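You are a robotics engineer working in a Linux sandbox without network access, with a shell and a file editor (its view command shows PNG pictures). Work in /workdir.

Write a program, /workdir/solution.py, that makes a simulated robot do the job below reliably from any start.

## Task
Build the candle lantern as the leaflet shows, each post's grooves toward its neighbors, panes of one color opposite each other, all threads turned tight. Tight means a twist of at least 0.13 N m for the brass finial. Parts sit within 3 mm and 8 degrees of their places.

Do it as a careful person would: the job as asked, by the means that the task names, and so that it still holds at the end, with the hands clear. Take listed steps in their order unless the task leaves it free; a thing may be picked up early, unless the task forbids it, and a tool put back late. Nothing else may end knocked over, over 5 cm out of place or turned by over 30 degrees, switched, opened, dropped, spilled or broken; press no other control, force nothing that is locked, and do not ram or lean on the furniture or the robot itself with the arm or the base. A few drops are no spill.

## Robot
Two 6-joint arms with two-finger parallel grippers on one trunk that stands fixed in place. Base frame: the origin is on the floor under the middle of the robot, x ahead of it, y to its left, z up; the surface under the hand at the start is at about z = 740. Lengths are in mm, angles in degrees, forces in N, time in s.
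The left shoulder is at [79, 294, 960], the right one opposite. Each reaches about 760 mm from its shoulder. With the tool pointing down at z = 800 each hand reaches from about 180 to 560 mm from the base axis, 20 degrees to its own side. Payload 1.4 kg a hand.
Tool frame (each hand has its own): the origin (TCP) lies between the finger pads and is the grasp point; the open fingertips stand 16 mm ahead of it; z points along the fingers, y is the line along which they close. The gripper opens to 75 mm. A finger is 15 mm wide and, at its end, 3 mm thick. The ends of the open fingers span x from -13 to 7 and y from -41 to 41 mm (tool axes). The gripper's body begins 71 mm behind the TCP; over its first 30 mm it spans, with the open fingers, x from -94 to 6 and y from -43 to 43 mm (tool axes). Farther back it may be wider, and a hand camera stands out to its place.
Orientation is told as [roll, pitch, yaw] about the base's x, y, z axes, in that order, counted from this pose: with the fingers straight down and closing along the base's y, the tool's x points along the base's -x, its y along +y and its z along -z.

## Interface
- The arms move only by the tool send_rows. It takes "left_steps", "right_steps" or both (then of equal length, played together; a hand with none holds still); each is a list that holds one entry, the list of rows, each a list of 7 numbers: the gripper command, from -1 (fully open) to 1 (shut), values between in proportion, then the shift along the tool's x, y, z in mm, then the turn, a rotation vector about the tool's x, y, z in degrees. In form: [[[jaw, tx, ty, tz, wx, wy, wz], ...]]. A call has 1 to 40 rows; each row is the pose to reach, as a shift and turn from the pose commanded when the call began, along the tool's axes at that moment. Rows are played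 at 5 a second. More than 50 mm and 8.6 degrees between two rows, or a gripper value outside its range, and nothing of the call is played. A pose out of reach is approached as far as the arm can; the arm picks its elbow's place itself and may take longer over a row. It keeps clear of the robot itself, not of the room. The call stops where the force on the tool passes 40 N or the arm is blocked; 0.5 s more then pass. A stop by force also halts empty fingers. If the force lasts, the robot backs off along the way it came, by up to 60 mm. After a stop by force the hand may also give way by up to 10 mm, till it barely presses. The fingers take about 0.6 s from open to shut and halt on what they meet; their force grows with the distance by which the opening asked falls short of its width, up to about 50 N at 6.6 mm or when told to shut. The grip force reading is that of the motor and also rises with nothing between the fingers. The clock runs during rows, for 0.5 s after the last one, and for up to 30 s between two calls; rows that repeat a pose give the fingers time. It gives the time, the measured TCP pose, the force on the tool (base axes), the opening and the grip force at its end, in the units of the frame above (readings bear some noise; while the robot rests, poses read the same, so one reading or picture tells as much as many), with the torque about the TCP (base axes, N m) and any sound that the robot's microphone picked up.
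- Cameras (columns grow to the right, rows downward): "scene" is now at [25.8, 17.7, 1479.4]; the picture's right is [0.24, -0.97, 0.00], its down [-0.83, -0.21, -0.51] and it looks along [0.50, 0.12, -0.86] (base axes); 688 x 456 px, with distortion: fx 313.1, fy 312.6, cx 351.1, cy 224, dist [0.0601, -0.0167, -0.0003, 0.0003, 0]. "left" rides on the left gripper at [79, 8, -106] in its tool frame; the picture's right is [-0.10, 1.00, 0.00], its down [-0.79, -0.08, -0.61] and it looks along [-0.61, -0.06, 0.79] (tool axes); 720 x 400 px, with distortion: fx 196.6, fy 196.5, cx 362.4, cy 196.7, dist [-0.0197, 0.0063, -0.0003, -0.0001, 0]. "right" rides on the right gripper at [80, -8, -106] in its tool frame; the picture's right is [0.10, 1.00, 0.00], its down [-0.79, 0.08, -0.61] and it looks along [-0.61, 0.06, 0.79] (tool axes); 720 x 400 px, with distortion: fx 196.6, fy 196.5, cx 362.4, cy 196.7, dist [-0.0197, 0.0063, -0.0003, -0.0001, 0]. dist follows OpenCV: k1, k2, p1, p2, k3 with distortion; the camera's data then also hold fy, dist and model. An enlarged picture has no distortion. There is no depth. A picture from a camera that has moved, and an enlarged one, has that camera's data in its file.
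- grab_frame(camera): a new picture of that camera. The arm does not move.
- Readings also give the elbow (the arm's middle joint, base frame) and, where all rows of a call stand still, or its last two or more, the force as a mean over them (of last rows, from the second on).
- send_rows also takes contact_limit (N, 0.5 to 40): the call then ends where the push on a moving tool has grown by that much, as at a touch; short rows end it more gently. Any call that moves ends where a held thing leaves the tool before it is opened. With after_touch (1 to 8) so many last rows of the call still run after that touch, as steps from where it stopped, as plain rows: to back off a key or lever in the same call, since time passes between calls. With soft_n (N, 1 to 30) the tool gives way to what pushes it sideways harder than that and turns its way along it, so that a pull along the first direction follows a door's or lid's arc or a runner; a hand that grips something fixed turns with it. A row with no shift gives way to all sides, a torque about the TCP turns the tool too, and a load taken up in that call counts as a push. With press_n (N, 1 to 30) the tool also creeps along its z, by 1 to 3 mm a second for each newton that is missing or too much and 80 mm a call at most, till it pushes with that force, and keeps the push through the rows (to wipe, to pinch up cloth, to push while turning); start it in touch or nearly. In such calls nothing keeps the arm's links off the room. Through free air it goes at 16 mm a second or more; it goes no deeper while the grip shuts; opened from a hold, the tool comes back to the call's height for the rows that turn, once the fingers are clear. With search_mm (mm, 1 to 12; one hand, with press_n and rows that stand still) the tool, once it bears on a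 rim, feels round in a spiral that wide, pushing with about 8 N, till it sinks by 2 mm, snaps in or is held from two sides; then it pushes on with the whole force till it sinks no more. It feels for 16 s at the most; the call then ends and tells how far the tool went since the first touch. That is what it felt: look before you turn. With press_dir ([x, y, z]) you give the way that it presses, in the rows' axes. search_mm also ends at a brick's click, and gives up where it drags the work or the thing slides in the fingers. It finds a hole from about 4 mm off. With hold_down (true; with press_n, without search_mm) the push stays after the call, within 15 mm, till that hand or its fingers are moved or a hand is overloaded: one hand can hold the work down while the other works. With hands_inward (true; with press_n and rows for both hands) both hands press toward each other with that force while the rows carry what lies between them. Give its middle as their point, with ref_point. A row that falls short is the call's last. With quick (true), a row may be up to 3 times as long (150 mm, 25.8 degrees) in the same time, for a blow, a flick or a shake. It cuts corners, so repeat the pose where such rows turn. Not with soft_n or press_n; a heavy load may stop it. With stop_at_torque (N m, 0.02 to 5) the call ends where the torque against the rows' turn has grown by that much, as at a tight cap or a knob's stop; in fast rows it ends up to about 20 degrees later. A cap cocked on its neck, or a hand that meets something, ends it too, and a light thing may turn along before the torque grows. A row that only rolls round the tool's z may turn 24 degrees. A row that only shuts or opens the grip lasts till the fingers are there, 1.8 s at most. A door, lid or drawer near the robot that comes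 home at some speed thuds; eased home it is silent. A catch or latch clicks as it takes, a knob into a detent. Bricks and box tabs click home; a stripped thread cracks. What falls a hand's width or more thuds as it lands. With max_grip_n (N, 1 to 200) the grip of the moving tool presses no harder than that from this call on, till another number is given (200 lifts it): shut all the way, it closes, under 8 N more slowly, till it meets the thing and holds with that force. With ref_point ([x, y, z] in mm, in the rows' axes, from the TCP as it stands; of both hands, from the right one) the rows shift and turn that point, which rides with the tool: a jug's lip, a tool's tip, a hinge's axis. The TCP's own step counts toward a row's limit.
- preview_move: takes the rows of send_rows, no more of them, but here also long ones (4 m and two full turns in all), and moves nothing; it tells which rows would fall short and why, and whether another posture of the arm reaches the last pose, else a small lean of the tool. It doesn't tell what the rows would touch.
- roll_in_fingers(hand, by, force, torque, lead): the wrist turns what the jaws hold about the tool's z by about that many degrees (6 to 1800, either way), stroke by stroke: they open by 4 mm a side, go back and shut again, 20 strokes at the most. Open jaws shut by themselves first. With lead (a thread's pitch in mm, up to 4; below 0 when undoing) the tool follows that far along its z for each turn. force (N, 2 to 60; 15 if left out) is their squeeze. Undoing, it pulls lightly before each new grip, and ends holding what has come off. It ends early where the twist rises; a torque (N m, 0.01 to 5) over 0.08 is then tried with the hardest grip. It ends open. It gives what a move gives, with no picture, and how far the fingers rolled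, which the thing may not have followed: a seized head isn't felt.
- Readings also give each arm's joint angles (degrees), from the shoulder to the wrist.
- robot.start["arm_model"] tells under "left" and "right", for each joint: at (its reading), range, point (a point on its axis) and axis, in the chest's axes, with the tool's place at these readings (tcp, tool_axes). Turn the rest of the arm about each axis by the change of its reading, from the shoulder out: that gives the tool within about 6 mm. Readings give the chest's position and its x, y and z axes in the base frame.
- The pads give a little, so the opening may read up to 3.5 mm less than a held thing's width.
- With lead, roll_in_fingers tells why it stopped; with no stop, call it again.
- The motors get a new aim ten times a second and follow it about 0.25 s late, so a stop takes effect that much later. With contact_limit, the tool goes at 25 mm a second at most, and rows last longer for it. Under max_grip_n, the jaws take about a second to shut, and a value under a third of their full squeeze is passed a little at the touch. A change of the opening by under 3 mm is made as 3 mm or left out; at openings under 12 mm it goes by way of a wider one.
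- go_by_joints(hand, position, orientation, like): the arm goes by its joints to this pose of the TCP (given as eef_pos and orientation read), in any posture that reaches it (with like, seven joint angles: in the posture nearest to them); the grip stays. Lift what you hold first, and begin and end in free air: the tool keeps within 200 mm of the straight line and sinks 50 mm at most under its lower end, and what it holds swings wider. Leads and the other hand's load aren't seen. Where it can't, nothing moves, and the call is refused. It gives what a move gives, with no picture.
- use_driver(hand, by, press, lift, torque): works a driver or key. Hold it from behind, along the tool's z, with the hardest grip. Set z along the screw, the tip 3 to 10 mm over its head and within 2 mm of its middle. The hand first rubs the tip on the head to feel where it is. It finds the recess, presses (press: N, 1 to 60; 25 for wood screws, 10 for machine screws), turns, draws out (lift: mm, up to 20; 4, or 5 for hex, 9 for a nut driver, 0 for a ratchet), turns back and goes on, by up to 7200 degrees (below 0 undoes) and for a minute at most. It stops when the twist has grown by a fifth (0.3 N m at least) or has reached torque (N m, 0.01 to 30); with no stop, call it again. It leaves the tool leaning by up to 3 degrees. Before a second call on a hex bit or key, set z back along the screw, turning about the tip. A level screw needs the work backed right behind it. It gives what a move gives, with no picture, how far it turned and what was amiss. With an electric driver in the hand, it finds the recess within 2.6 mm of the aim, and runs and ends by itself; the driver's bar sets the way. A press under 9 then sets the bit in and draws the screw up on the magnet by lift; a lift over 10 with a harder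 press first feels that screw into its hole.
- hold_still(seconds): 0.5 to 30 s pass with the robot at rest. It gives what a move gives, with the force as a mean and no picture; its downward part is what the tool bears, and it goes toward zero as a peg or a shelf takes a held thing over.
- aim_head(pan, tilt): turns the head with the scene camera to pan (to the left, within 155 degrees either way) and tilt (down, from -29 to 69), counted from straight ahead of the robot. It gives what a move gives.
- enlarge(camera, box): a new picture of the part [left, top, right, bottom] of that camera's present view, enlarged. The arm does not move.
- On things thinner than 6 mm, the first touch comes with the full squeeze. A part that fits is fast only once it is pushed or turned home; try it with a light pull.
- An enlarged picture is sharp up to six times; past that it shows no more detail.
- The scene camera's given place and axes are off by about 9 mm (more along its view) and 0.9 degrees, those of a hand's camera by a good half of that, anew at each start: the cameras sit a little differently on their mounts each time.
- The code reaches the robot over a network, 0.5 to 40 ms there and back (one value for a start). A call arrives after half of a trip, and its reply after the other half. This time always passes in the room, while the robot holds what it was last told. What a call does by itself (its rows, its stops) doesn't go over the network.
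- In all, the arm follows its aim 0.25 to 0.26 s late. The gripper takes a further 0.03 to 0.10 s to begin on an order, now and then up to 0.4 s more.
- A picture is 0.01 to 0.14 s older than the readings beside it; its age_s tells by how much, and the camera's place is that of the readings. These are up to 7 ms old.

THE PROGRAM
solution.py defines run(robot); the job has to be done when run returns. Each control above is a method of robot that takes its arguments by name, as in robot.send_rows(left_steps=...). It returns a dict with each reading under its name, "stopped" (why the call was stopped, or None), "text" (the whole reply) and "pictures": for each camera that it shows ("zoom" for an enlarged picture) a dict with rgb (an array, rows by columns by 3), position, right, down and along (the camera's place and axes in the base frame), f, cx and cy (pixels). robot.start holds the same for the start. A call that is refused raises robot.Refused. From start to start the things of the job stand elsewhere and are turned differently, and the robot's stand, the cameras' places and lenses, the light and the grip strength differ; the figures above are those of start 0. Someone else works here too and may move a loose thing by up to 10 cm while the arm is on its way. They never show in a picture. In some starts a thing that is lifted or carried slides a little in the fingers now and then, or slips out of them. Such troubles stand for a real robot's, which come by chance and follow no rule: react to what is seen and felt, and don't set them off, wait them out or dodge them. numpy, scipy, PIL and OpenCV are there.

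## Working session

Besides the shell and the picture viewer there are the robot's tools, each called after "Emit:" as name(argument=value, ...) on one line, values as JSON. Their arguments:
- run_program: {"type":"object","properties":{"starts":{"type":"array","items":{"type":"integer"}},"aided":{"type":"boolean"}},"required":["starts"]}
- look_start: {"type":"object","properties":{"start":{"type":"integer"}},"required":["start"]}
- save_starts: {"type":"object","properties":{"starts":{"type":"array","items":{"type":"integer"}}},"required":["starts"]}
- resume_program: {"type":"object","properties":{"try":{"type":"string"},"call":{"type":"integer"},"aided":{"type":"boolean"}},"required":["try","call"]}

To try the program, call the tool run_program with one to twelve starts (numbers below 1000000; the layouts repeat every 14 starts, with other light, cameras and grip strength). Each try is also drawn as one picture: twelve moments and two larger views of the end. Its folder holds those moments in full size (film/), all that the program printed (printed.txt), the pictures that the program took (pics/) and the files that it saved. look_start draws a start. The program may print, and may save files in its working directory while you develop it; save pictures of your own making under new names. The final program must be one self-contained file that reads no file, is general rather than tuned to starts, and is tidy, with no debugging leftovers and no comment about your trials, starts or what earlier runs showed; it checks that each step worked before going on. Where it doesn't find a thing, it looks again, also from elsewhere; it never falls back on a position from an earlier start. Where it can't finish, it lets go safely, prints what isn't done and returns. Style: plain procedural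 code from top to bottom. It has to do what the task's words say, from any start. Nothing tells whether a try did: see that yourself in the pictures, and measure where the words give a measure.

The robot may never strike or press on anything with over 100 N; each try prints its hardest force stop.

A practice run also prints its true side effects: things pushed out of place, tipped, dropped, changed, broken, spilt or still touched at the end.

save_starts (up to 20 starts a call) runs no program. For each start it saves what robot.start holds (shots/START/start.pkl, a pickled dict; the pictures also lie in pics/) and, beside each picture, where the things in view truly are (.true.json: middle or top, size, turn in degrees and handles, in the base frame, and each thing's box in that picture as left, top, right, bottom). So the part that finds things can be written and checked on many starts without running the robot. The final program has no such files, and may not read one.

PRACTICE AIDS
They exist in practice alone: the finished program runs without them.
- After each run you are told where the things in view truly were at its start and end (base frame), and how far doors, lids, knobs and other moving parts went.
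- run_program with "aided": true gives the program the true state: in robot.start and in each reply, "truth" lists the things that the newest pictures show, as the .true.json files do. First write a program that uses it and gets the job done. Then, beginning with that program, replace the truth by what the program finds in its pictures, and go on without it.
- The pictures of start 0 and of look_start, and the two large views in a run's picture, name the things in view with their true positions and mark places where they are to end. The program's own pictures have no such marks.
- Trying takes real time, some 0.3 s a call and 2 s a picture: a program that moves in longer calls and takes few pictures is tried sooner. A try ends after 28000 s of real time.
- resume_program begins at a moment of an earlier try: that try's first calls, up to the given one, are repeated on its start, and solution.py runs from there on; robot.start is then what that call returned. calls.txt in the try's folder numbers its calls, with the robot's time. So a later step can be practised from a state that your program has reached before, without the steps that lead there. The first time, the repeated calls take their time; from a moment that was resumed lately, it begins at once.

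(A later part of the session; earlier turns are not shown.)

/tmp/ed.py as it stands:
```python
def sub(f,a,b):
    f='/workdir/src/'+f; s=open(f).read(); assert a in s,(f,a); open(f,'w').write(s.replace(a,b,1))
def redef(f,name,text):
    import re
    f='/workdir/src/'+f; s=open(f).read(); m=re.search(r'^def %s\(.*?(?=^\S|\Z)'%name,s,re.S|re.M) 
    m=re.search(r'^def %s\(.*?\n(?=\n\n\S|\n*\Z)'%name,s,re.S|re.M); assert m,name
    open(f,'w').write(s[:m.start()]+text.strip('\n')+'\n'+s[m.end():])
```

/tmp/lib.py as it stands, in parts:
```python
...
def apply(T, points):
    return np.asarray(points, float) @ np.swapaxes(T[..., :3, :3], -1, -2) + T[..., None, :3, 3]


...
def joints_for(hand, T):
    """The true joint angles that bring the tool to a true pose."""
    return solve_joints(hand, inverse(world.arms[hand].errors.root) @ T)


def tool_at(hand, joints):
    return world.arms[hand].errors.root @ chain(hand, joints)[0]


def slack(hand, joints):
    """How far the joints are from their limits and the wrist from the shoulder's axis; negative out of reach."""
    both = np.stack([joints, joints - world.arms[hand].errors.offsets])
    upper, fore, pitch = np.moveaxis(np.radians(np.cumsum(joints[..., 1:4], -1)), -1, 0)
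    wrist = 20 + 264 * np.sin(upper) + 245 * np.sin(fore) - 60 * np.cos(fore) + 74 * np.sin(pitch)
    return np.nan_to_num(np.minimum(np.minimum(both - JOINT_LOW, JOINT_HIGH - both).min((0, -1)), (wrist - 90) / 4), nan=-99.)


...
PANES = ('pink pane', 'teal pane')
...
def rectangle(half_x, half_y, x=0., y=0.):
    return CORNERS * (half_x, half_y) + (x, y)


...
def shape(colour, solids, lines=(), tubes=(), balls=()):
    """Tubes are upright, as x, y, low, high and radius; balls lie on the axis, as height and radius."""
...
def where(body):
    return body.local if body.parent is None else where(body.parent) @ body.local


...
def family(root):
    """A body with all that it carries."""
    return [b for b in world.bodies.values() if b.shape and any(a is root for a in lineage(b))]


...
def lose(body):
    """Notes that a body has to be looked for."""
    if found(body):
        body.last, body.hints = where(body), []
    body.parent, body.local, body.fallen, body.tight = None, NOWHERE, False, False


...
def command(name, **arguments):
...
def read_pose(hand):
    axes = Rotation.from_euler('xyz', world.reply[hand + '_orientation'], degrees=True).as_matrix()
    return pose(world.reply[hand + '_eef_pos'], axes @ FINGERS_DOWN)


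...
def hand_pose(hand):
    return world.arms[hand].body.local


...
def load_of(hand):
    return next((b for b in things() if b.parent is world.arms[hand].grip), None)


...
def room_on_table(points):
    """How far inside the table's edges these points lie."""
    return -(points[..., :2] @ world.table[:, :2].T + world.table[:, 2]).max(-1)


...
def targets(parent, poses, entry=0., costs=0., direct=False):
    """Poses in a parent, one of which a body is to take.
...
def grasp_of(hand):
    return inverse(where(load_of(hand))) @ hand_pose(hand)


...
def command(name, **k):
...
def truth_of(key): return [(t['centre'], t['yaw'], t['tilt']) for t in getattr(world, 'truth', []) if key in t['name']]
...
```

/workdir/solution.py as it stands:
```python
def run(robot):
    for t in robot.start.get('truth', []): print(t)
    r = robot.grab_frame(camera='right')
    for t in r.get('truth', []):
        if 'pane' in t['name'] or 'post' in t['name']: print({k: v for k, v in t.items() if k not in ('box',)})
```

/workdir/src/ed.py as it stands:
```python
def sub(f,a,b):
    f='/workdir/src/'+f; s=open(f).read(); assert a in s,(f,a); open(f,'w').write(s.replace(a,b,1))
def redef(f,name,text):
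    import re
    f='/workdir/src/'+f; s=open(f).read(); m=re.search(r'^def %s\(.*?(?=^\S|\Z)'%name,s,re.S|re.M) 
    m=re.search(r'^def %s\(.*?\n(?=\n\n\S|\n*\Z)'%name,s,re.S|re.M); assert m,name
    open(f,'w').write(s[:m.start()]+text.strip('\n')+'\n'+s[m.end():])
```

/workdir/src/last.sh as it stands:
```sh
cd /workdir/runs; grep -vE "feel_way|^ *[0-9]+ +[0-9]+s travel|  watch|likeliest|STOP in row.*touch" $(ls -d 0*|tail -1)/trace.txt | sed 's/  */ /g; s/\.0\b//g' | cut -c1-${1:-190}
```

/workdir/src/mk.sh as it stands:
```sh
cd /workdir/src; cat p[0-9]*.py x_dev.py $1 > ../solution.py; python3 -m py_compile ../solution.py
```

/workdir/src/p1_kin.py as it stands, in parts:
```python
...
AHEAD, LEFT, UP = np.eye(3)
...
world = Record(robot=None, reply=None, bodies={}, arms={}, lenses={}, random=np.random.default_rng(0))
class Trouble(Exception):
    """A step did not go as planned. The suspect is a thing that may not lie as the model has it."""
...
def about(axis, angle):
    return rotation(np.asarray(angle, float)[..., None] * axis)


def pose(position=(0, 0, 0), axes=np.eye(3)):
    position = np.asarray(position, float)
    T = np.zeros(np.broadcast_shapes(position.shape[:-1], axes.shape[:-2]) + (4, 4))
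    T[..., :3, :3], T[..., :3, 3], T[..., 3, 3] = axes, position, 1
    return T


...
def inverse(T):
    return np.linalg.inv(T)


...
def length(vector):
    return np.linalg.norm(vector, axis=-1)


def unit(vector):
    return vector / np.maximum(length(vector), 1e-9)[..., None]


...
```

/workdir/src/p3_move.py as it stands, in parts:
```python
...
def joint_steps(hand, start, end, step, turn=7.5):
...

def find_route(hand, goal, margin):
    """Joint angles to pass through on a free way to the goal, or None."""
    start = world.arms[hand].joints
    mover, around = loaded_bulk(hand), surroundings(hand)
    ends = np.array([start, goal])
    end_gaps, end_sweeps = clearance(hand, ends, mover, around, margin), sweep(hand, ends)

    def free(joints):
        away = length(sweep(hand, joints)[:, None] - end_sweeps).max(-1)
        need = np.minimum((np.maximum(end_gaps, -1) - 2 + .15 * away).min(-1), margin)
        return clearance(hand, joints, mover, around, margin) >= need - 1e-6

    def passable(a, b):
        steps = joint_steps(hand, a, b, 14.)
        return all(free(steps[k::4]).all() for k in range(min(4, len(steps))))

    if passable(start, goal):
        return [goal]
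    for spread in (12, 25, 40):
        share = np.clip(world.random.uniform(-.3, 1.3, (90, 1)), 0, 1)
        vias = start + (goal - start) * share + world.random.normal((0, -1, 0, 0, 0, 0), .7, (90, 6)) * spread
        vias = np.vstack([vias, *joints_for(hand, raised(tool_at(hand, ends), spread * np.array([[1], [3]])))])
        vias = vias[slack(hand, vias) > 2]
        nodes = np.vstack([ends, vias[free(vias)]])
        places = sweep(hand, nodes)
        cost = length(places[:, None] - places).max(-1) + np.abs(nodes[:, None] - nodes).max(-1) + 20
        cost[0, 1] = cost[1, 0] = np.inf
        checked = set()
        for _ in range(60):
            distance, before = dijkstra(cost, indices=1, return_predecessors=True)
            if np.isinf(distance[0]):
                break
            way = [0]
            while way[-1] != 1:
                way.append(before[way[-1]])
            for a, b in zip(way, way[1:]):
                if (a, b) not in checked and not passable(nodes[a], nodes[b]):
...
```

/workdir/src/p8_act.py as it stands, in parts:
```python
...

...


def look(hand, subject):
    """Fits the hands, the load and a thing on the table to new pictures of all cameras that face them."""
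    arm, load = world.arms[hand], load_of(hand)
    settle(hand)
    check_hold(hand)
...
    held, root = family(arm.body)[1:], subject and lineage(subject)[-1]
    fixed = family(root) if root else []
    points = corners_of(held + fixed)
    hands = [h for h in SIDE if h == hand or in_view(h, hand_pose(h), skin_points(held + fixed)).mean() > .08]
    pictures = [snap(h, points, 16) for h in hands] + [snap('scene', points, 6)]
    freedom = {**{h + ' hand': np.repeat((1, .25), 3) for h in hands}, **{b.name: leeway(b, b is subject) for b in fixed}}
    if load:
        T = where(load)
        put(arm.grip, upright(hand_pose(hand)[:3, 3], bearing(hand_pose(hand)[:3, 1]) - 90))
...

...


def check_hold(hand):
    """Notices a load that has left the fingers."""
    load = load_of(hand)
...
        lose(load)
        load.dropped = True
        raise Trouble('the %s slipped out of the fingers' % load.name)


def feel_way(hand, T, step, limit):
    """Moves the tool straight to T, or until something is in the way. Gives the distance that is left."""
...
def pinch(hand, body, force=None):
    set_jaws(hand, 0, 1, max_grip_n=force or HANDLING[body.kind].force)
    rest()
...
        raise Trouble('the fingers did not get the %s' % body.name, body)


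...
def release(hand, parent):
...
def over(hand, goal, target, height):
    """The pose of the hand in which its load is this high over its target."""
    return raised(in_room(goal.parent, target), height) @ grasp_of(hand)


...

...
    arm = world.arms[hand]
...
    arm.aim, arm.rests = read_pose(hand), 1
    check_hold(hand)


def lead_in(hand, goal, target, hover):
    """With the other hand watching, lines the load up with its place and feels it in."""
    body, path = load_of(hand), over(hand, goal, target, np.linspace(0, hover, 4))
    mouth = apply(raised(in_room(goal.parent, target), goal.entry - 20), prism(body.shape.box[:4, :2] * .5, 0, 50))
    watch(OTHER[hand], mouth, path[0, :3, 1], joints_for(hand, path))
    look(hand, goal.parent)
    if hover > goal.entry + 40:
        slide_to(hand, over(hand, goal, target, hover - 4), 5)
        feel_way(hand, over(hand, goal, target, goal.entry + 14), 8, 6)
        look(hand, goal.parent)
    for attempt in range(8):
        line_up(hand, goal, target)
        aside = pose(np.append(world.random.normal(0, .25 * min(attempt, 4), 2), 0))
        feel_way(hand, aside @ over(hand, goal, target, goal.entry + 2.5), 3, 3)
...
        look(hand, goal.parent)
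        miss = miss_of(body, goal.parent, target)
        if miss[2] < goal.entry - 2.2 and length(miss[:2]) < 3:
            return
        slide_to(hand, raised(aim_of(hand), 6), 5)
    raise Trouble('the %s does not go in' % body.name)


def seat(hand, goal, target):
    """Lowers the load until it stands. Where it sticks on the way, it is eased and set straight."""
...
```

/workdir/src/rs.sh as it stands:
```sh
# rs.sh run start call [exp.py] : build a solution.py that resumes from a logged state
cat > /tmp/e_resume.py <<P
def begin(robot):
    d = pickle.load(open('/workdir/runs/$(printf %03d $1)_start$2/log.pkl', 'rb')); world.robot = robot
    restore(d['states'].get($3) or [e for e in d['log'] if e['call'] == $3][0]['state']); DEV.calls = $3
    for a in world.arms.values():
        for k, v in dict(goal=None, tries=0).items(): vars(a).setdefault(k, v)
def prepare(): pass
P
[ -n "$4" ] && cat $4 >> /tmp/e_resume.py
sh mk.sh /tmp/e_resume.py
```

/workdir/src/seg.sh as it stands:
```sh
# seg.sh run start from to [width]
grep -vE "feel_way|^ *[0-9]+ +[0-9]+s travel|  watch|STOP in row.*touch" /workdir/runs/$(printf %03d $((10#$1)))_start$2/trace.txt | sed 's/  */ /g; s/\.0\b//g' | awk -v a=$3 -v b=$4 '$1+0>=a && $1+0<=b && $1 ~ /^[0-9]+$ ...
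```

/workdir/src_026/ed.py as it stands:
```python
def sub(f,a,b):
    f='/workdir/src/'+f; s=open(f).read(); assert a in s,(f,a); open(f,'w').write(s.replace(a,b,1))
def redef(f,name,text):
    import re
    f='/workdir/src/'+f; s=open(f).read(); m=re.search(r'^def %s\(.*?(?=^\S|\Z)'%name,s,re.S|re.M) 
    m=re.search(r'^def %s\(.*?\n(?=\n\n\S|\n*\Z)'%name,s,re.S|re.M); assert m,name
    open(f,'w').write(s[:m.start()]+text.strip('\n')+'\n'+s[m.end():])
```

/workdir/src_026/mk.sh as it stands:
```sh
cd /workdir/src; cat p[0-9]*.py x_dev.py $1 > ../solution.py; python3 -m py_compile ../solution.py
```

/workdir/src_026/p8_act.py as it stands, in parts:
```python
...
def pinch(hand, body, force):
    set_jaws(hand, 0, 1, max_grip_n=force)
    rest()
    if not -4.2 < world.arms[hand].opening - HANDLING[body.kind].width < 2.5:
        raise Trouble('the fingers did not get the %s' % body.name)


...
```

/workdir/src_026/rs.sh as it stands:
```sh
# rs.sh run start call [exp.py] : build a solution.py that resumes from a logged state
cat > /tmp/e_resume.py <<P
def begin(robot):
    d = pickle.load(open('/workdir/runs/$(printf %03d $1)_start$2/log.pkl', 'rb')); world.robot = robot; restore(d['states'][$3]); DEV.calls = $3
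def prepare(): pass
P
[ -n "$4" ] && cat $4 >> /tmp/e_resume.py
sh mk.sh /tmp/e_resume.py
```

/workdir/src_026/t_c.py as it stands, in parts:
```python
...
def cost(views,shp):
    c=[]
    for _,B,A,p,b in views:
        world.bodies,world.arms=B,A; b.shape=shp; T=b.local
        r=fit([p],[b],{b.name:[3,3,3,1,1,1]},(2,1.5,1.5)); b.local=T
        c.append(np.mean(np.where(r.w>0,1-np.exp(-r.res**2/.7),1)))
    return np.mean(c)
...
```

```bash
cd /workdir/src
python3 - <<'E'
from ed import *
redef('p8_act.py','check_hold','''def grips(hand, body):
    """Whether the fingers stand as far apart as they do on this body."""
    width = HANDLING[body.kind].width
    return max(width - 4.2, 2.2) < world.arms[hand].opening


def check_hold(hand):
    """Notices a load that has left the fingers."""
    load = load_of(hand)
    if load and not grips(hand, load):
        lose(load)
        load.dropped = True
        raise Trouble('the %s slipped out of the fingers' % load.name)
''')
sub('p8_act.py',"    if not -4.2 < world.arms[hand].opening - HANDLING[body.kind].width < 2.5:","    if not grips(hand, body) or world.arms[hand].opening > HANDLING[body.kind].width + 2.5:")
sub('p8_act.py','''def look(hand, subject):''','''def flatten(hand, pane):
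    """A pane lies flat between the pads: takes out of the model what it has beyond a degree and a millimetre."""
    T = inverse(hand_pose(hand)) @ where(pane)
    skew = np.cross(T[:3, 1] * np.sign(T[1, 1]), LEFT)
    T = pose(axes=about(unit(skew + 1e-9), max(np.degrees(length(skew)) - 1, 0))) @ T
    offset = T[:3, 3] @ T[:3, 1] * np.sign(T[1, 1])
    put(pane, hand_pose(hand) @ pose((np.clip(offset, -1, 1) - offset) * LEFT) @ T)


def look(hand, subject):''')
sub('p8_act.py','''    held, root = family(arm.body)[1:]''','''    if load and load.kind in PANES:
        flatten(hand, load)
    held, root = family(arm.body)[1:]''')
sub('p8_act.py','''def lead_in(hand, goal, target, hover):''','''def feel_round(hand):
    """Lets the load, which bears on a rim, feel round for the way down."""
    arm = world.arms[hand]
    command('send_rows', **{hand + '_steps': [[[arm.jaw, 0, 0, 0, 0, 0, 0]] * 3]}, press_n=3, search_mm=3,
            press_dir=(-hand_pose(hand)[2, :3]).tolist())
    arm.aim, arm.rests = read_pose(hand), 1
    check_hold(hand)


def lead_in(hand, goal, target, hover):''')
sub('p8_act.py','''        feel_way(hand, aside @ over(hand, goal, target, max(goal.entry - 8, -1)), 1.5, 3)
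''','''        if feel_way(hand, aside @ over(hand, goal, target, max(goal.entry - 8, -1)), 1.5, 3) > 5 and attempt and body.kind in PANES:
            feel_round(hand)
''')
E
cat > /tmp/e_t.py <<'E'
DEV.last_call = 700
def step():
    p = world.bodies['pane 0']; base = world.bodies['base']; goal = targets(base, SEATS[p.kind], ENTRY[p.kind]); target = SEATS[p.kind][0]
    world.arms['left'].goal = goal; DEV.goal = goal, target
    world.truth = []
    global watch
    watch = lambda *a, **k: None
    lead_in('left', goal, target, 130); say(truth_of('pink')); seat('left', goal, target); release('left', base); say(truth_of('pink'))
STEPS[:] = [('x', step)]
def clear_hands(): pass
def finish_carrying(): return False
_look = look
def look(*a):
    r = _look(*a); say(truth_of('pink')[:1]); return r
E
grep -n "def about\|def unit" -A3 p1_kin.py; python3 - <<'E'
import pickle,__main__
class Record: pass
__main__.Record=Record
d=pickle.load(open('/workdir/runs/050_start113/log.pkl','rb')); print([e['call'] for e in d['log'] if 570<e['call']<620])
E
```

```text
52:def about(axis, angle):
53-    return rotation(np.asarray(angle, float)[..., None] * axis)
54-
55-
--
98:def unit(vector):
99-    return vector / np.maximum(length(vector), 1e-9)[..., None]
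100-
101-
[577, 583, 589, 595, 602, 608, 614]
```

```bash
cd /workdir/src; sed -i 's/unit(skew + 1e-9)/unit(skew)/' p8_act.py; sh rs.sh 50 113 589 /tmp/e_t.py
```

```text
(no output)
```

Emit:
resume_program(try="050_start113", call=589, aided=true)

```text
start 113: the program ran to its end; ended at 864 s after 38 calls; force stops 0; side effects: none; picture: runs/052_start113/film.png
truly, at the start (base frame, mm): lantern base middle [401.0, 233.0, 820.0], turned -101.0 degrees; grooved post middle [513.0, 48.0, 814.0], turned -91.0 degrees; grooved post middle [513.0, -2.0, 814.0], turned -91.0 degrees; grooved post middle [512.0, -52.0, 814.0], turned -91.0 degrees; grooved post middle [512.0, -102.0, 814.0], turned -91.0 degrees; candle cup middle [355.0, 416.0, 749.0], turned 167.0 degrees; pillar candle middle [551.0, 306.0, 774.0], turned -147.0 degrees; pink pane middle [436.0, 419.0, 808.0], turned -77.0 degrees; teal pane middle [524.0, 440.0, 808.0], turned -77.0 degrees; pink pane middle [485.0, 430.0, 808.0], turned -77.0 degrees; teal pane middle [572.0, 451.0, 808.0], turned -77.0 degrees; top frame middle [297.0, 17.0, 745.0], turned 29.0 degrees; brass finial middle [580.0, -179.0, 752.0], turned -103.0 degrees; brass finial middle [219.0, 195.0, 752.0], turned -147.0 degrees; brass finial middle [548.0, 149.0, 752.0], turned 161.0 degrees; brass finial middle [365.0, -193.0, 752.0], turned -101.0 degrees
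truly, at the end (base frame, mm): lantern base middle [316.0, -13.0, 820.0], turned 179.0 degrees; grooved post middle [366.0, -64.0, 818.0], turned 89.0 degrees; grooved post middle [367.0, 37.0, 818.0], turned 177.0 degrees; grooved post middle [265.0, -63.0, 818.0], turned -1.0 degrees; grooved post middle [266.0, 38.0, 818.0], turned -91.0 degrees; candle cup middle [315.0, -13.0, 765.0], turned 93.0 degrees; pillar candle middle [315.0, -14.0, 794.0], turned 93.0 degrees; pink pane middle [316.0, -63.0, 820.0], turned 0.0 degrees; teal pane middle [523.0, 439.0, 808.0], turned -77.0 degrees; pink pane middle [481.0, 430.0, 808.0], turned -77.0 degrees; teal pane middle [567.0, 450.0, 808.0], turned -77.0 degrees; top frame middle [481.0, -333.0, 745.0], turned 29.0 degrees; brass finial middle [580.0, -179.0, 752.0], turned -103.0 degrees; brass finial middle [219.0, 195.0, 752.0], turned -147.0 degrees; brass finial middle [548.0, 149.0, 752.0], turned 161.0 degrees; brass finial middle [365.0, -193.0, 752.0], turned -101.0 degrees
```

```bash
cd /workdir/src; sh last.sh 420| head -70
```

```text
 589 834s persist step 
 593 835s [([316, -65, 943], -1, 177)]
 593 835s look l n3 pane 0 0.96/263 base 0.92/155 drift 1.4/0.1 off 0.6 slide [ 0.1 -0.3 0.1 -0.9 150. 3.6] miss [ -0.4 3.6 122.6 2.1 -0.4 -0.2]
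 599 838s [([314, -63, 944], -1, 179)]
 599 838s look l n3 pane 0 0.97/239 base 0.94/160 drift 1.4/0.2 off 0.4 slide [ 0. -0. -0.3 -0.4 149.9 1. ] miss [ 2.1 0.1 123.5 0.1 -0.6 -0.4]
 605 842s [([314, -64, 944], -1, 179)]
 605 842s look l n3 pane 0 0.96/237 base 0.93/159 drift 1.5/0.1 off 0.2 slide [ -0.1 0. -0. -0.2 150. 1. ] miss [ 1.8 0.4 123.2 0.1 -0.6 -0.2]
 611 845s [([314, -64, 945], -1, 179)]
 611 845s look l n3 pane 0 0.95/235 base 0.93/159 drift 1.4/0.1 off 0.3 slide [ 0. -0. -0. -0.3 149.9 1.2] miss [ 1.6 1. 124.1 0.2 -0.6 -0.2]
 617 849s [([316, -63, 945], 0, 179)]
 617 849s look l n3 pane 0 0.89/241 base 0.92/164 drift 1.4/0.1 off 0.2 slide [ -0. -0. 0. -0.3 149.6 0.9] miss [ -0.9 -0.8 124.1 0.1 0. 0.3]
 623 854s [([315, -62, 931], 0, 180)]
 623 854s look l n3 pane 0 0.83/253 base 0.94/168 drift 1.3/0.1 off 0.4 slide [ -0. 0. 0.2 -0.2 149.8 0.6] miss [ 0.4 -1.2 110.5 -0.2 -0.3 0.1]
 623 854s [([315, -62, 931], 0, 180), ([481, 430, 808], -77, 0), ([315, -63, 943], 0, 179)]
 627 864s [([316, -63, 820], 0, 180), ([481, 430, 808], -77, 0), ([316, -63, 827], 0, 179), ([316, -63, 826], 0, 180), ([315, -63, 831], 0, 179), ([315, -62, 931], 0, 180)]
 627 864s END real 592 cpu 6 MB 181
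```

```bash
cd /workdir/src; cat >> /tmp/e_t.py <<'E'
_line_up = line_up
def line_up(hand, goal, target):
    _line_up(hand, goal, target); p = load_of(hand); p.local = p.local @ pose((1.2, 2.6, 0))
MORE['feel_round'] = (lambda h: (hand_pose(h)[:3, 3],), lambda r, h: (hand_pose(h)[:3, 3], world.reply['text'][:600]))
E
sh rs.sh 50 113 589 /tmp/e_t.py
```

```text
(no output)
```

Emit:
resume_program(try="050_start113", call=589, aided=true)

```text
start 113: the program ran to its end; ended at 864 s after 38 calls; force stops 0; side effects: none; picture: runs/053_start113/film.png
truly, at the start (base frame, mm): lantern base middle [401.0, 233.0, 820.0], turned -101.0 degrees; grooved post middle [513.0, 48.0, 814.0], turned -91.0 degrees; grooved post middle [513.0, -2.0, 814.0], turned -91.0 degrees; grooved post middle [512.0, -52.0, 814.0], turned -91.0 degrees; grooved post middle [512.0, -102.0, 814.0], turned -91.0 degrees; candle cup middle [355.0, 416.0, 749.0], turned 167.0 degrees; pillar candle middle [551.0, 306.0, 774.0], turned -147.0 degrees; pink pane middle [436.0, 419.0, 808.0], turned -77.0 degrees; teal pane middle [524.0, 440.0, 808.0], turned -77.0 degrees; pink pane middle [485.0, 430.0, 808.0], turned -77.0 degrees; teal pane middle [572.0, 451.0, 808.0], turned -77.0 degrees; top frame middle [297.0, 17.0, 745.0], turned 29.0 degrees; brass finial middle [580.0, -179.0, 752.0], turned -103.0 degrees; brass finial middle [219.0, 195.0, 752.0], turned -147.0 degrees; brass finial middle [548.0, 149.0, 752.0], turned 161.0 degrees; brass finial middle [365.0, -193.0, 752.0], turned -101.0 degrees
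truly, at the end (base frame, mm): lantern base middle [316.0, -13.0, 820.0], turned 179.0 degrees; grooved post middle [366.0, -64.0, 818.0], turned 89.0 degrees; grooved post middle [367.0, 37.0, 818.0], turned 177.0 degrees; grooved post middle [265.0, -63.0, 818.0], turned -1.0 degrees; grooved post middle [266.0, 38.0, 818.0], turned -91.0 degrees; candle cup middle [315.0, -13.0, 765.0], turned 92.0 degrees; pillar candle middle [315.0, -14.0, 794.0], turned 93.0 degrees; pink pane middle [315.0, -63.0, 820.0], turned -1.0 degrees; teal pane middle [523.0, 439.0, 808.0], turned -77.0 degrees; pink pane middle [481.0, 430.0, 808.0], turned -77.0 degrees; teal pane middle [567.0, 450.0, 808.0], turned -77.0 degrees; top frame middle [481.0, -333.0, 745.0], turned 29.0 degrees; brass finial middle [580.0, -179.0, 752.0], turned -103.0 degrees; brass finial middle [219.0, 195.0, 752.0], turned -147.0 degrees; brass finial middle [548.0, 149.0, 752.0], turned 161.0 degrees; brass finial middle [365.0, -193.0, 752.0], turned -101.0 degrees
```

```bash
cd /workdir/src; sh last.sh 420| tail -n +10 | grep -v "^\(left\|right\|chest\|head\)" | head -50
```

```text
 617 849s [([315, -64, 944], -1, 179)]
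 617 849s look l n3 pane 0 0.92/237 base 0.94/159 drift 1.5/0.1 off 0.3 slide [ -0. -0.1 0.1 -0.4 149.9 1.1] miss [ 1.2 0. 123.4 -0.1 -0.5 -0.2]
 623 854s [([317, -61, 933], 0, 179)]
 623 854s look l n3 pane 0 0.84/254 base 0.92/163 drift 1.3/0 off 0.6 slide [ 0.9 -1. 0.5 0.1 150.1 0.6] miss [ -1.6 -1.5 112.3 0.4 -0.2 0.2]
 623 854s [([317, -61, 933], 0, 179), ([481, 430, 808], -77, 0), ([315, -61, 941], -1, 179)]
 627 864s [([315, -63, 820], -1, 180), ([481, 430, 808], -77, 0), ([317, -63, 826], 0, 180), ([316, -63, 831], 0, 179), ([317, -61, 933], 0, 179)]
 627 864s END real 49 cpu 5 MB 183
```

```bash
cd /workdir/src; sed -i 's/pose((1.2, 2.6, 0))/pose((1.2, 4.6, 0))/' /tmp/e_t.py; sh rs.sh 50 113 589 /tmp/e_t.py
```

```text
(no output)
```

Emit:
resume_program(try="050_start113", call=589, aided=true)

```text
start 113: the program ran to its end; ended at 885 s after 71 calls; force stops 0; side effects: none; picture: runs/054_start113/film.png
truly, at the start (base frame, mm): lantern base middle [401.0, 233.0, 820.0], turned -101.0 degrees; grooved post middle [513.0, 48.0, 814.0], turned -91.0 degrees; grooved post middle [513.0, -2.0, 814.0], turned -91.0 degrees; grooved post middle [512.0, -52.0, 814.0], turned -91.0 degrees; grooved post middle [512.0, -102.0, 814.0], turned -91.0 degrees; candle cup middle [355.0, 416.0, 749.0], turned 167.0 degrees; pillar candle middle [551.0, 306.0, 774.0], turned -147.0 degrees; pink pane middle [436.0, 419.0, 808.0], turned -77.0 degrees; teal pane middle [524.0, 440.0, 808.0], turned -77.0 degrees; pink pane middle [485.0, 430.0, 808.0], turned -77.0 degrees; teal pane middle [572.0, 451.0, 808.0], turned -77.0 degrees; top frame middle [297.0, 17.0, 745.0], turned 29.0 degrees; brass finial middle [580.0, -179.0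, 752.0], turned -103.0 degrees; brass finial middle [219.0, 195.0, 752.0], turned -147.0 degrees; brass finial middle [548.0, 149.0, 752.0], turned 161.0 degrees; brass finial middle [365.0, -193.0, 752.0], turned -101.0 degrees
truly, at the end (base frame, mm): lantern base middle [316.0, -13.0, 820.0], turned 179.0 degrees; grooved post middle [366.0, -64.0, 818.0], turned 89.0 degrees; grooved post middle [367.0, 37.0, 818.0], turned 177.0 degrees; grooved post middle [265.0, -62.0, 818.0], turned -1.0 degrees; grooved post middle [266.0, 38.0, 818.0], turned -91.0 degrees; candle cup middle [315.0, -13.0, 765.0], turned 92.0 degrees; pillar candle middle [315.0, -14.0, 794.0], turned 93.0 degrees; pink pane middle [316.0, -63.0, 820.0], turned -1.0 degrees; teal pane middle [523.0, 439.0, 808.0], turned -77.0 degrees; pink pane middle [481.0, 430.0, 808.0], turned -77.0 degrees; teal pane middle [567.0, 450.0, 808.0], turned -77.0 degrees; top frame middle [481.0, -333.0, 745.0], turned 29.0 degrees; brass finial middle [580.0, -179.0, 752.0], turned -103.0 degrees; brass finial middle [219.0, 195.0, 752.0], turned -147.0 degrees; brass finial middle [548.0, 149.0, 752.0], turned 161.0 degrees; brass finial middle [365.0, -193.0, 752.0], turned -101.0 degrees
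```

```bash
cd /workdir/src; sh last.sh 420| tail -n +10 | grep -v "^\(left\|right\|chest\|head\)" | grep -v "s \[(\[" | head -50
```

```text
 617 849s look l n3 pane 0 0.92/236 base 0.94/164 drift 1.8/0.1 off 0.3 slide [ -0. -0. 0. -0.3 150. 1.1] miss [ 1.2 -0.1 123.2 0.1 -0.5 -0.2]
 624 854s look l n3 pane 0 0.86/254 base 0.89/166 drift 1.7/0.1 off 0.8 slide [ 1. -0.9 0.4 -0. 149.7 0.6] miss [ -3.9 -4.8 119.1 0.2 0.3 0.2]
 631 859s look l n3 pane 0 0.79/242 base 0.92/167 drift 1.3/0.2 off 0.6 slide [ 0.1 -0.1 0.1 -0.2 149.7 0.5] miss [ -1.3 -1.3 122.7 -0.1 -0.2 0.2]
 637 862s look l n3 pane 0 0.81/237 base 0.94/165 drift 1.5/0.2 off 0.2 slide [ -0. -0. 0.1 -0.2 149.8 0.5] miss [ 0.6 -0.9 123.6 -0.2 -0.4 0. ]
 643 866s look l n3 pane 0 0.91/239 base 0.95/165 drift 1.4/0.2 off 0.4 slide [ -0. 0. -0. -0.2 149.8 0.7] miss [ 1.4 0. 124.4 -0.3 -0.5 -0. ]
 649 869s look l n3 pane 0 0.94/256 base 0.95/159 drift 1.5/0.2 off 0.7 slide [ -0.1 -0. 0. -0.2 149.8 0.8] miss [ 2.1 0.5 122. -0.1 -0.3 -0.1]
 655 874s look l n3 pane 0 0.81/257 base 0.93/164 drift 1.5/0 off 0.8 slide [ 1. -0.9 0.3 -0. 149.6 1. ] miss [ -1.1 -1.7 113. 0.7 0.1 -0.1]
 660 885s END real 84 cpu 9 MB 183
```

```bash
cd /workdir/src; python3 - <<'E'
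from ed import *
import re
s=open('p8_act.py').read()
a=s.index('def feel_round'); b=s.index('def lead_in'); s=s[:a]+s[b:]
s=s.replace('''        if feel_way(hand, aside @ over(hand, goal, target, max(goal.entry - 8, -1)), 1.5, 3) > 5 and attempt and body.kind in PANES:
            feel_round(hand)
''','''        feel_way(hand, aside @ over(hand, goal, target, max(goal.entry - 8, -1)), 1.5, 3)
''')
open('p8_act.py','w').write(s)
E
cat t_n.py; cat fake.py; grep -n "def room_on_table" -A4 p*.py; grep -n "def joints_for" -A14 p1_kin.py;  grep -n "def tool_at" -A5 p1_kin.py
```

```text
# dry run of the planning on all layouts with a kinematic robot and perfect sight
from fake import *
exec(lib()); command=_command
settle=lambda h:None; look=lambda h,s:None; face_grooves=lambda p,b:0; rest=lambda s=.5:None; resurvey=lambda s=None:None
_sj=set_jaws
def set_jaws(h,o,rows=1,**k):
    _sj(h,o,rows,**k)
    if o==0: world.robot.grip=HANDLING[world.next.kind].width; world.robot.r[h+'_grip_width']=world.robot.grip; world.reply=world.robot.r; note_readings()
_carry=carry
def carry(body,goal,plan):
    world.next=body; g=plan.grasp; world.o+=' %s:%s%d/%.0f%s'%(body.kind[:2],plan.hand[0],np.degrees(np.arccos(-g[2,2]+1e-9*np.sign(g[2,2]))),plan.cost,'*' if goal.direct else '' if goal.parent else '^'); _carry(body,goal,plan); body.local=plan.target
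_watch=watch
def watch(h,p,a,q=None,ignore=()):
    _watch(h,p,a,q,ignore); v=spot(world.bodies[h])-p.mean(0); world.o+='(%d %.1f)'%(length(v),abs(a@v)/length(v))
def regroup(s): raise SystemError
def screw_down(f):
    p=plan_strokes(f); world.o+=' %s%d'%(p.hand[0],p.angle); f.tight=True
import resource
_fp=fit_panes
def fit_panes(kind):
    n=len(in_lantern(*PANES)); pickle.dump(state(),open('/workdir/cases/L%d_%d.st'%(S,n),'wb')); return _fp(kind)
STEPS[4]=('',fit_panes,'pink pane'); STEPS[5]=('',fit_panes,'teal pane')
for S in map(int,sys.argv[1:]):
    R=Fake(S,globals()); begin(R); t=time.time(); from_truth(R.start['truth']); world.o=''
    world.table=ConvexHull(rectangle(350,600,560,50) if S!=8 else np.array([(285,-35),(700,380),(1000,0),(400,-700),(150,-500)])).equations
    if S==8: world.table=pickle.loads(pickle.load(open('/tmp/s36.pkl','rb')))['rest']['table']
    for n in ('frame','cup','candle'):
        if n not in world.bodies: add_body(n,n,upright((420,-380,740)))
    try:
        for h in SIDE: park(h)
        world.rack_home=None; world.site=choose_site()
        for _,step,*a in STEPS: persist(step,*a)
    except SystemError as e: world.o+=' FAIL '
    print('L%d'%S,world.site[:2],'%ds'%(time.time()-t),'sim %d'%R.r['clock'],'%dMB'%(resource.getrusage(0).ru_maxrss//1024),world.o,flush=True)
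import pickle, json, glob
def lib(extra=''):
    src = ''.join(open(f).read() for f in sorted(glob.glob('/workdir/src/p[0-9]*.py'))) + open('/workdir/src/x_dev.py').read() + extra
    open('/tmp/lib.py', 'w').write(src); return compile(src, '/tmp/lib.py', 'exec')
class Fake:
    "kinematic stand-in for the robot"
    class Refused(Exception): pass
    def __init__(s, n, g):
        s.g = g; s.start = pickle.load(open(f'/workdir/shots/{n}/start.pkl', 'rb')); s.r = {k: v for k, v in s.start.items() if k != 'pictures'}
        s.start['truth'] = json.load(open(f'/workdir/shots/{n}/pics/000_scene.true.json'))['things']; s.rows = 0
    def send_rows(s, **k):
        g = s.g; np = g['np']
        for h in ('left', 'right'):
            if h + '_steps' in k:
                rows = np.array(k[h + '_steps'][0]); s.rows += len(rows); P = g['from_six'](np.vstack([np.zeros(6), rows[:, 1:]])); d = g['to_six'](g['inverse'](P[:-1]) @ P[1:])
                m = 3 if k.get('quick') else 1
                assert g['length'](d[:, :3]).max() < 50 * m and g['length'](d[:, 3:]).max() < 8.6 * m
                T = g['world'].arms[h].aim @ P[-1]
                s.r[h + '_eef_pos'] = T[:3, 3].tolist(); s.r[h + '_orientation'] = g['Rotation'].from_matrix(T[:3, :3] @ g['FINGERS_DOWN']).as_euler('xyz', degrees=True).tolist()
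                s.r[h + '_grip_width'] = (1 - rows[-1, 0]) * 37.5 if rows[-1, 0] < 1 else getattr(s, 'grip', 0); s.r['clock'] += .5 + .2 * len(rows)
        return dict(s.r, stopped=None)
import sys; sys.path.insert(0, '/workdir/dev')
from vw import sheet
import cv2, numpy as np
np.set_printoptions(precision=2, suppress=True, linewidth=170)
def load(run, start):
    d = pickle.load(open(f'/workdir/runs/{run:03d}_start{start}/log.pkl', 'rb'))
    for p in d['log']: p['rgb'] = cv2.imdecode(p['rgb'], 1)
    return d
class Rec:
    def __init__(s, d): s.start = d['start']
class Crop:
    "serves scene enlargements from logged 6x tiles"
    class Refused(Exception): pass
    def __init__(s, d, g):
        s.g = g; L = d['log']; s.T = [p for p in L if p['tag'] == 'tile']; s.r = dict(L[0]['r']); s.start = dict(d['start'], **s.r); s.full = L[0]; s.n = 0
        s.truth = max([p['truth'] for p in L[:25]], key=len)
    def aim_head(s, **k): return s.r
    hold_still = aim_head
    def enlarge(s, camera, box):
        s.n += 1; lens = s.g['world'].lenses[camera]; u = (np.reshape(box, (2, 2)) - lens.centre) / lens.f; u = np.array([[u[i, 0], u[j, 1]] for i in (0, 1) for j in (0, 1)])
        u = u / (1 + lens.k1 * (u ** 2).sum(1, keepdims=True) * .9); lo, hi = u.min(0), u.max(0); f = min(np.array([688, 452]) / (hi - lo)); c = np.array([344, 226]) - (lo + hi) / 2 * f
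        im = np.zeros((452, 688, 3), np.uint8)
        for t in [s.full] + s.T:
            k = f / t['f']; src = cv2.GaussianBlur(t['rgb'], (0, 0), .35 / k) if k < .7 else t['rgb']
            cv2.warpAffine(src, np.array([[k, 0, c[0] - k * t['cx']], [0, k, c[1] - k * t['cy']]]), (688, 452), im, borderMode=cv2.BORDER_TRANSPARENT)
        return dict(pictures=dict(zoom=dict(s.full, rgb=im, f=f, cx=c[0], cy=c[1])))
p4_see.py:230:def room_on_table(points):
p4_see.py-231-    """How far inside the table's edges these points lie."""
p4_see.py-232-    return -(points[..., :2] @ world.table[:, :2].T + world.table[:, 2]).max(-1)
p4_see.py-233-
p4_see.py-234-
202:def joints_for(hand, T):
203-    """The true joint angles that bring the tool to a true pose."""
204-    return solve_joints(hand, inverse(world.arms[hand].errors.root) @ T)
205-
206-
207-def tool_at(hand, joints):
208-    return world.arms[hand].errors.root @ chain(hand, joints)[0]
209-
210-
211-def slack(hand, joints):
212-    """How far the joints are from their limits and the wrist from the shoulder's axis; negative out of reach."""
213-    both = np.stack([joints, joints - world.arms[hand].errors.offsets])
214-    upper, fore, pitch = np.moveaxis(np.radians(np.cumsum(joints[..., 1:4], -1)), -1, 0)
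215-    wrist = 20 + 264 * np.sin(upper) + 245 * np.sin(fore) - 60 * np.cos(fore) + 74 * np.sin(pitch)
216-    return np.nan_to_num(np.minimum(np.minimum(both - JOINT_LOW, JOINT_HIGH - both).min((0, -1)), (wrist - 90) / 4), nan=-99.)
207:def tool_at(hand, joints):
208-    return world.arms[hand].errors.root @ chain(hand, joints)[0]
209-
210-
211-def slack(hand, joints):
212-    """How far the joints are from their limits and the wrist from the shoulder's axis; negative out of reach."""
```

```bash
cd /workdir/src; python3 - <<'E'
from ed import *
sub('p3_move.py','''def find_route(hand, goal, margin):
    """Joint angles to pass through on a free way to the goal, or None."""
''','''def load_places(hand, joints):
    """For these joint angles, the point of the load's underside that lies below its middle."""
    load = load_of(hand)
    corners = apply(tool_at(hand, joints) @ inverse(grasp_of(hand)), load.shape.box)
    return np.concatenate([corners[..., :2].mean(-2), corners[..., 2:].min(-2)], -1)


def hazard(hand, joints):
    """How bad it would be to lose the load with these joint angles: high up, or near the edge of the table."""
    places = load_places(hand, joints)
    return np.maximum(places[..., 2] - TABLE - 70, 0) / 30 + np.clip(80 - room_on_table(places), 0, 110) / 10


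def low_postures(hand, start, goal, spread):
    """Random joint angles on the way from start to goal that hold the load low."""
    share = world.random.uniform(0, 1, (110, 1))
    joints, (first, last) = start + (goal - start) * share, load_places(hand, np.array([start, goal]))
    places = first + (last - first) * share + world.random.normal(0, 4 * spread, (110, 3))
    places[:, 2] = TABLE + np.maximum(world.random.uniform(-60, last[2] - TABLE + 10, 110), 65)
    return joints_for(hand, pose(places - load_places(hand, joints)) @ tool_at(hand, joints))


def find_route(hand, goal, margin):
    """Joint angles to pass through on a free way to the goal, or None. A load is kept low and over the table."""
''')
sub('p3_move.py','''    if passable(start, goal):
        return [goal]
''','''    loaded = load_of(hand) is not None
    if not loaded and passable(start, goal):
        return [goal]
''')
sub('p3_move.py','''        vias = vias[slack(hand, vias) > 2]
''','''        if loaded:
            vias = np.vstack([vias[40:], low_postures(hand, start, goal, spread)])
        vias = vias[slack(hand, vias) > 2]
''')
sub('p3_move.py','''        cost[0, 1] = cost[1, 0] = np.inf
        checked = set()
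        for _ in range(60):''','''        if loaded:
            along = nodes + (nodes[:, None] - nodes) * np.array([.15, .5, .85])[:, None, None, None]
            cost *= 1 + hazard(hand, along).mean(0) * (12 / spread) ** 2
        checked = set()
        for _ in range(120 if loaded else 60):''')
E
cat > t_r.py <<'E'
# dry run with statistics of loaded routes
src=open('/workdir/src/t_n.py').read().replace("import resource\n","""import resource
_fr=find_route
def find_route(h,g,m):
    t=time.process_time(); r=_fr(h,g,m)
    if load_of(h):
        if r is None: world.q+=' NONE'; return r
        e=[world.arms[h].joints]+list(r); J=np.vstack([joint_steps(h,a,b,10) for a,b in zip(e,e[1:])]); P=load_places(h,J); d=length(np.diff(P[:,:2],axis=0))
        world.q+='\\n   %s vias %d len %d high %d top %d edge %d cpu %.1f'%(load_of(h).kind,len(r)-1,d.sum(),d[P[1:,2]>TABLE+120].sum(),P[:,2].max()-TABLE,room_on_table(P).min(),time.process_time()-t)
    return r
""").replace("world.o=''","world.o=world.q=''").replace("world.o,flush","world.o,world.q,flush").replace("rectangle(350,600,560,50)","rectangle(350,600,565,50)")
exec(src)
E
export OMP_NUM_THREADS=1; (python3 t_r.py 7 > /tmp/r7.txt 2>&1 &) ; python3 t_r.py 5; sleep 5; cat /tmp/r7.txt
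```

```text
Traceback (most recent call last):
  File "/workdir/src/t_r.py", line 12, in <module>
    exec(src)
    ~~~~^^^^^
  File "<string>", line 40, in <module>
  File "/tmp/lib.py", line 2919, in persist
    if not (finish_carrying() or tidy_up() or step(*arguments)):
                                              ~~~~^^^^^^^^^^^^
  File "/tmp/lib.py", line 2812, in fit_posts
    if not move_best(loose, targets(base, vacant(SEATS['post'], posts)[:, None] @ QUARTERS, ENTRY['post'], (0, 3, 4, 3))):
           ~~~~~~~~~^^^^^^^^^^^^^^^^^^^^^^^^^^^^^^^^^^^^^^^^^^^^^^^^^^^^^^^^^^^^^^^^^^^^^^^^^^^^^^^^^^^^^^^^^^^^^^^^^^^^^
  File "/tmp/lib.py", line 2676, in move_best
    carry(body, goal, plan)
    ~~~~~^^^^^^^^^^^^^^^^^^
  File "<string>", line 11, in carry
  File "/tmp/lib.py", line 2241, in carry
    draw_out(hand, stand)
    ~~~~~~~~^^^^^^^^^^^^^
  File "/tmp/lib.py", line 2140, in draw_out
    pictures, scores = [snap(camera, corners_of([stand]), 20) for camera in (hand, 'scene')], []
                        ~~~~^^^^^^^^^^^^^^^^^^^^^^^^^^^^^^^^^
  File "/tmp/lib.py", line 827, in snap
    return as_picture(camera, enlarged(camera, *window(camera, points, pad)))
                              ~~~~~~~~^^^^^^^^^^^^^^^^^^^^^^^^^^^^^^^^^^^^^^
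  File "/tmp/lib.py", line 822, in enlarged
    return command('enlarge', camera=camera, box=box.tolist())['pictures']['zoom']
           ~~~~~~~^^^^^^^^^^^^^^^^^^^^^^^^^^^^^^^^^^^^^^^^^^^^
  File "/tmp/lib.py", line 485, in command
    reply = getattr(world.robot, name)(**arguments)
            ~~~~~~~^^^^^^^^^^^^^^^^^^^
AttributeError: 'Fake' object has no attribute 'enlarge'Traceback (most recent call last):
  File "/workdir/src/t_r.py", line 12, in <module>
    exec(src)
    ~~~~^^^^^
  File "<string>", line 40, in <module>
  File "/tmp/lib.py", line 2919, in persist
    if not (finish_carrying() or tidy_up() or step(*arguments)):
                                              ~~~~^^^^^^^^^^^^
  File "/tmp/lib.py", line 2812, in fit_posts
    if not move_best(loose, targets(base, vacant(SEATS['post'], posts)[:, None] @ QUARTERS, ENTRY['post'], (0, 3, 4, 3))):
           ~~~~~~~~~^^^^^^^^^^^^^^^^^^^^^^^^^^^^^^^^^^^^^^^^^^^^^^^^^^^^^^^^^^^^^^^^^^^^^^^^^^^^^^^^^^^^^^^^^^^^^^^^^^^^^
  File "/tmp/lib.py", line 2676, in move_best
    carry(body, goal, plan)
    ~~~~~^^^^^^^^^^^^^^^^^^
  File "<string>", line 11, in carry
  File "/tmp/lib.py", line 2241, in carry
    draw_out(hand, stand)
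    ~~~~~~~~^^^^^^^^^^^^^
  File "/tmp/lib.py", line 2140, in draw_out
    pictures, scores = [snap(camera, corners_of([stand]), 20) for camera in (hand, 'scene')], []
                        ~~~~^^^^^^^^^^^^^^^^^^^^^^^^^^^^^^^^^
  File "/tmp/lib.py", line 827, in snap
    return as_picture(camera, enlarged(camera, *window(camera, points, pad)))
                              ~~~~~~~~^^^^^^^^^^^^^^^^^^^^^^^^^^^^^^^^^^^^^^
  File "/tmp/lib.py", line 822, in enlarged
    return command('enlarge', camera=camera, box=box.tolist())['pictures']['zoom']
           ~~~~~~~^^^^^^^^^^^^^^^^^^^^^^^^^^^^^^^^^^^^^^^^^^^^
  File "/tmp/lib.py", line 485, in command
    reply = getattr(world.robot, name)(**arguments)
            ~~~~~~~^^^^^^^^^^^^^^^^^^^
AttributeError: 'Fake' object has no attribute 'enlarge'
```

```bash
cd /workdir/src; sed -i 's/^settle=lambda h:None;/draw_out=lambda h,s:slide_to(h,raised(aim_of(h),40)); settle=lambda h:None;/' t_n.py; export OMP_NUM_THREADS=1; (python3 t_r.py 7 > /tmp/r7.txt 2>&1 &) ; python3 t_r.py 5 2>&1 | tail -22; sleep 15; tail -22 /tmp/r7.txt
```

```text
L5 [300. -30.] 49s sim 633 166MB  fr:r10/4^ ba:l20/0^ cu:l25/3(297 0.7) ca:l30/1(300 0.9) po:r25/1(317 0.7) po:r25/1(225 0.9) po:r35/1(247 1.0) po:l40/4(223 0.7) po:r20/1* pi:l25/0(270 0.7) pi:l30/1(279 0.9) te:l30/1(317 1.0) te:l40/1(320 1.0) fr:r10/1(272 0.5) fi:r20/2(250 1.0) fi:l15/2(248 0.3) fi:l35/2(266 0.9) fi:r45/3(280 0.8) r210 l210 l210 r210 
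   frame vias 2 len 399 high 0 top 67 edge 116 cpu 0.4
   base vias 1 len 279 high 0 top 67 edge 84 cpu 0.2
   cup vias 1 len 412 high 228 top 172 edge 85 cpu 1.0
   candle vias 2 len 390 high 155 top 212 edge 47 cpu 1.4
   post vias 3 len 311 high 274 top 211 edge 35 cpu 1.3
   post vias 2 len 268 high 99 top 197 edge 35 cpu 1.0
   post vias 2 len 221 high 102 top 181 edge 135 cpu 1.0
   post vias 2 len 232 high 79 top 177 edge 135 cpu 0.5
   pink pane vias 2 len 608 high 324 top 212 edge 34 cpu 2.2
   pink pane vias 2 len 552 high 274 top 212 edge 114 cpu 2.1
   teal pane vias 2 len 482 high 306 top 176 edge 82 cpu 2.0
   teal pane vias 1 len 583 high 345 top 212 edge 85 cpu 2.4
   frame vias 2 len 403 high 315 top 212 edge 84 cpu 1.8
   finial vias 2 len 256 high 91 top 193 edge 135 cpu 0.7
   finial vias 1 len 307 high 254 top 193 edge 34 cpu 0.7
   finial vias 1 len 121 high 90 top 193 edge 98 cpu 0.9
   finial vias 3 len 351 high 267 top 233 edge 34 cpu 2.6
L7 [330. -40.] 36s sim 607 158MB  fr:r10/5^ ba:l20/0^ cu:l25/2(305 0.7) ca:l30/1(260 0.8) po:r30/1(302 0.8) po:r35/1(237 1.0) po:r45/1(274 0.9) po:r40/4(265 0.8) po:r20/1* pi:l25/0(333 0.6) pi:l35/1(261 0.9) te:l30/1(284 1.0) te:l40/1(266 0.9) fr:r10/1(264 0.8) fi:r15/2(238 1.0) fi:r15/2(230 1.0) fi:r35/2(285 0.8) r210 r210 l210 
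   frame vias 1 len 312 high 0 top 65 edge 116 cpu 0.2
   base vias 0 len 269 high 0 top 67 edge 115 cpu 0.1
   cup vias 3 len 247 high 180 top 197 edge 91 cpu 0.7
   candle vias 2 len 285 high 132 top 199 edge 107 cpu 0.8
   post vias 2 len 326 high 127 top 197 edge 64 cpu 1.3
   post vias 2 len 446 high 295 top 182 edge 64 cpu 1.6
   post vias 3 len 192 high 107 top 177 edge 164 cpu 1.0
   post vias 2 len 163 high 97 top 197 edge 165 cpu 1.2
   pink pane vias 2 len 453 high 189 top 197 edge 64 cpu 1.4
   pink pane vias 2 len 460 high 315 top 186 edge 95 cpu 1.7
   teal pane vias 2 len 378 high 112 top 197 edge 114 cpu 1.6
   teal pane vias 2 len 497 high 286 top 185 edge 114 cpu 1.7
   frame vias 2 len 387 high 221 top 182 edge 89 cpu 1.2
   finial vias 2 len 276 high 121 top 193 edge 165 cpu 0.5
   finial vias 2 len 339 high 267 top 203 edge 64 cpu 2.0
   finial vias 2 len 391 high 346 top 207 edge 65 cpu 0.5
```

```bash
cd /workdir/src; python3 - <<'E'
from ed import *
redef('p3_move.py','low_postures','''def low_postures(hand, start, goal, spread):
    """Random joint angles on the way from start to goal that hold the load low, or no higher than it is at either end."""
    random, (first, last) = world.random, load_places(hand, np.array([start, goal]))
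    share = random.uniform(0, 1, (150, 1)) ** .6
    joints = start + (goal - start) * share
    places = first + (last - first) * share + random.normal(0, 5 * spread, (150, 3)) * random.uniform(0, 1, (150, 1))
    top = max(first[2], last[2], TABLE + 70)
    places[:, 2] = np.clip(random.uniform(TABLE - 50, top + 70, 150), TABLE + 70, top + 4)
    return joints_for(hand, pose(places - load_places(hand, joints)) @ tool_at(hand, joints))
''')
sub('p3_move.py','''            along = nodes + (nodes[:, None] - nodes) * np.array([.15, .5, .85])[:, None, None, None]
            cost *= 1 + hazard(hand, along).mean(0) * (12 / spread) ** 2
''','''            ways = load_places(hand, nodes), load_places(hand, (nodes[:, None] + nodes) / 2)
            cost *= 1 + (hazard(ways[0])[:, None] + hazard(ways[0]) + 2 * hazard(ways[1])) * (6 / spread) ** 2
''')
redef('p3_move.py','hazard','''def hazard(places):
    """How bad it would be to lose a load at these places: high up, or near the edge of the table."""
    return np.clip(places[..., 2] - TABLE - 75, 0, 150) / 12 + np.clip(80 - room_on_table(places), 0, 110) / 5
''')
E
export OMP_NUM_THREADS=1; (python3 t_r.py 7 > /tmp/r7.txt 2>&1 &) ; python3 t_r.py 5 2>&1 | tail -17; sleep 5; tail -16 /tmp/r7.txt
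```

```text
Trying again: no free way for the left arm
L5 [300. -30.] 39s sim 441 160MB  fr:r10/4^ ba:l20/0^ cu:l25/3(288 0.5) ca:l30/1(310 0.9) po:r25/1(302 0.7) po:r25/1(251 0.8) po:r35/1(290 1.0) po:l40/4(226 0.6) po:r20/1* pi:l25/0(282 0.5) pi:l30/1(281 0.8) te:l30/1(271 0.9) te:l40/1 FAIL  
   frame vias 2 len 393 high 0 top 74 edge 127 cpu 1.2
   base vias 1 len 278 high 0 top 70 edge 84 cpu 0.2
   cup vias 2 len 349 high 227 top 212 edge 84 cpu 2.0
   candle vias 2 len 386 high 61 top 172 edge 72 cpu 1.8
   post vias 2 len 298 high 140 top 176 edge 35 cpu 1.8
   post vias 2 len 271 high 64 top 176 edge 35 cpu 1.1
   post vias 2 len 257 high 81 top 176 edge 123 cpu 1.6
   post vias 2 len 234 high 65 top 175 edge 135 cpu 0.7 NONE
   pink pane vias 4 len 535 high 77 top 176 edge 34 cpu 0.6 NONE
   pink pane vias 3 len 500 high 95 top 172 edge 134 cpu 1.4
   teal pane vias 3 len 485 high 68 top 184 edge 84 cpu 1.1 NONE NONE
Trying again: no free way for the right arm
L7 [330. -40.] 16s sim 178 148MB  fr:r10/5^ ba:l20/0^ cu:l25/2(307 0.6) ca:l30/1(267 0.8) po:r30/1(249 0.8) po:r35/1 FAIL  
   frame vias 1 len 312 high 0 top 70 edge 126 cpu 0.3
   base vias 0 len 269 high 0 top 67 edge 115 cpu 0.1
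   cup vias 3 len 166 high 144 top 211 edge 114 cpu 1.2 NONE
   candle vias 1 len 290 high 59 top 172 edge 90 cpu 0.9
   post vias 3 len 306 high 62 top 175 edge 64 cpu 0.8 NONE NONE
```

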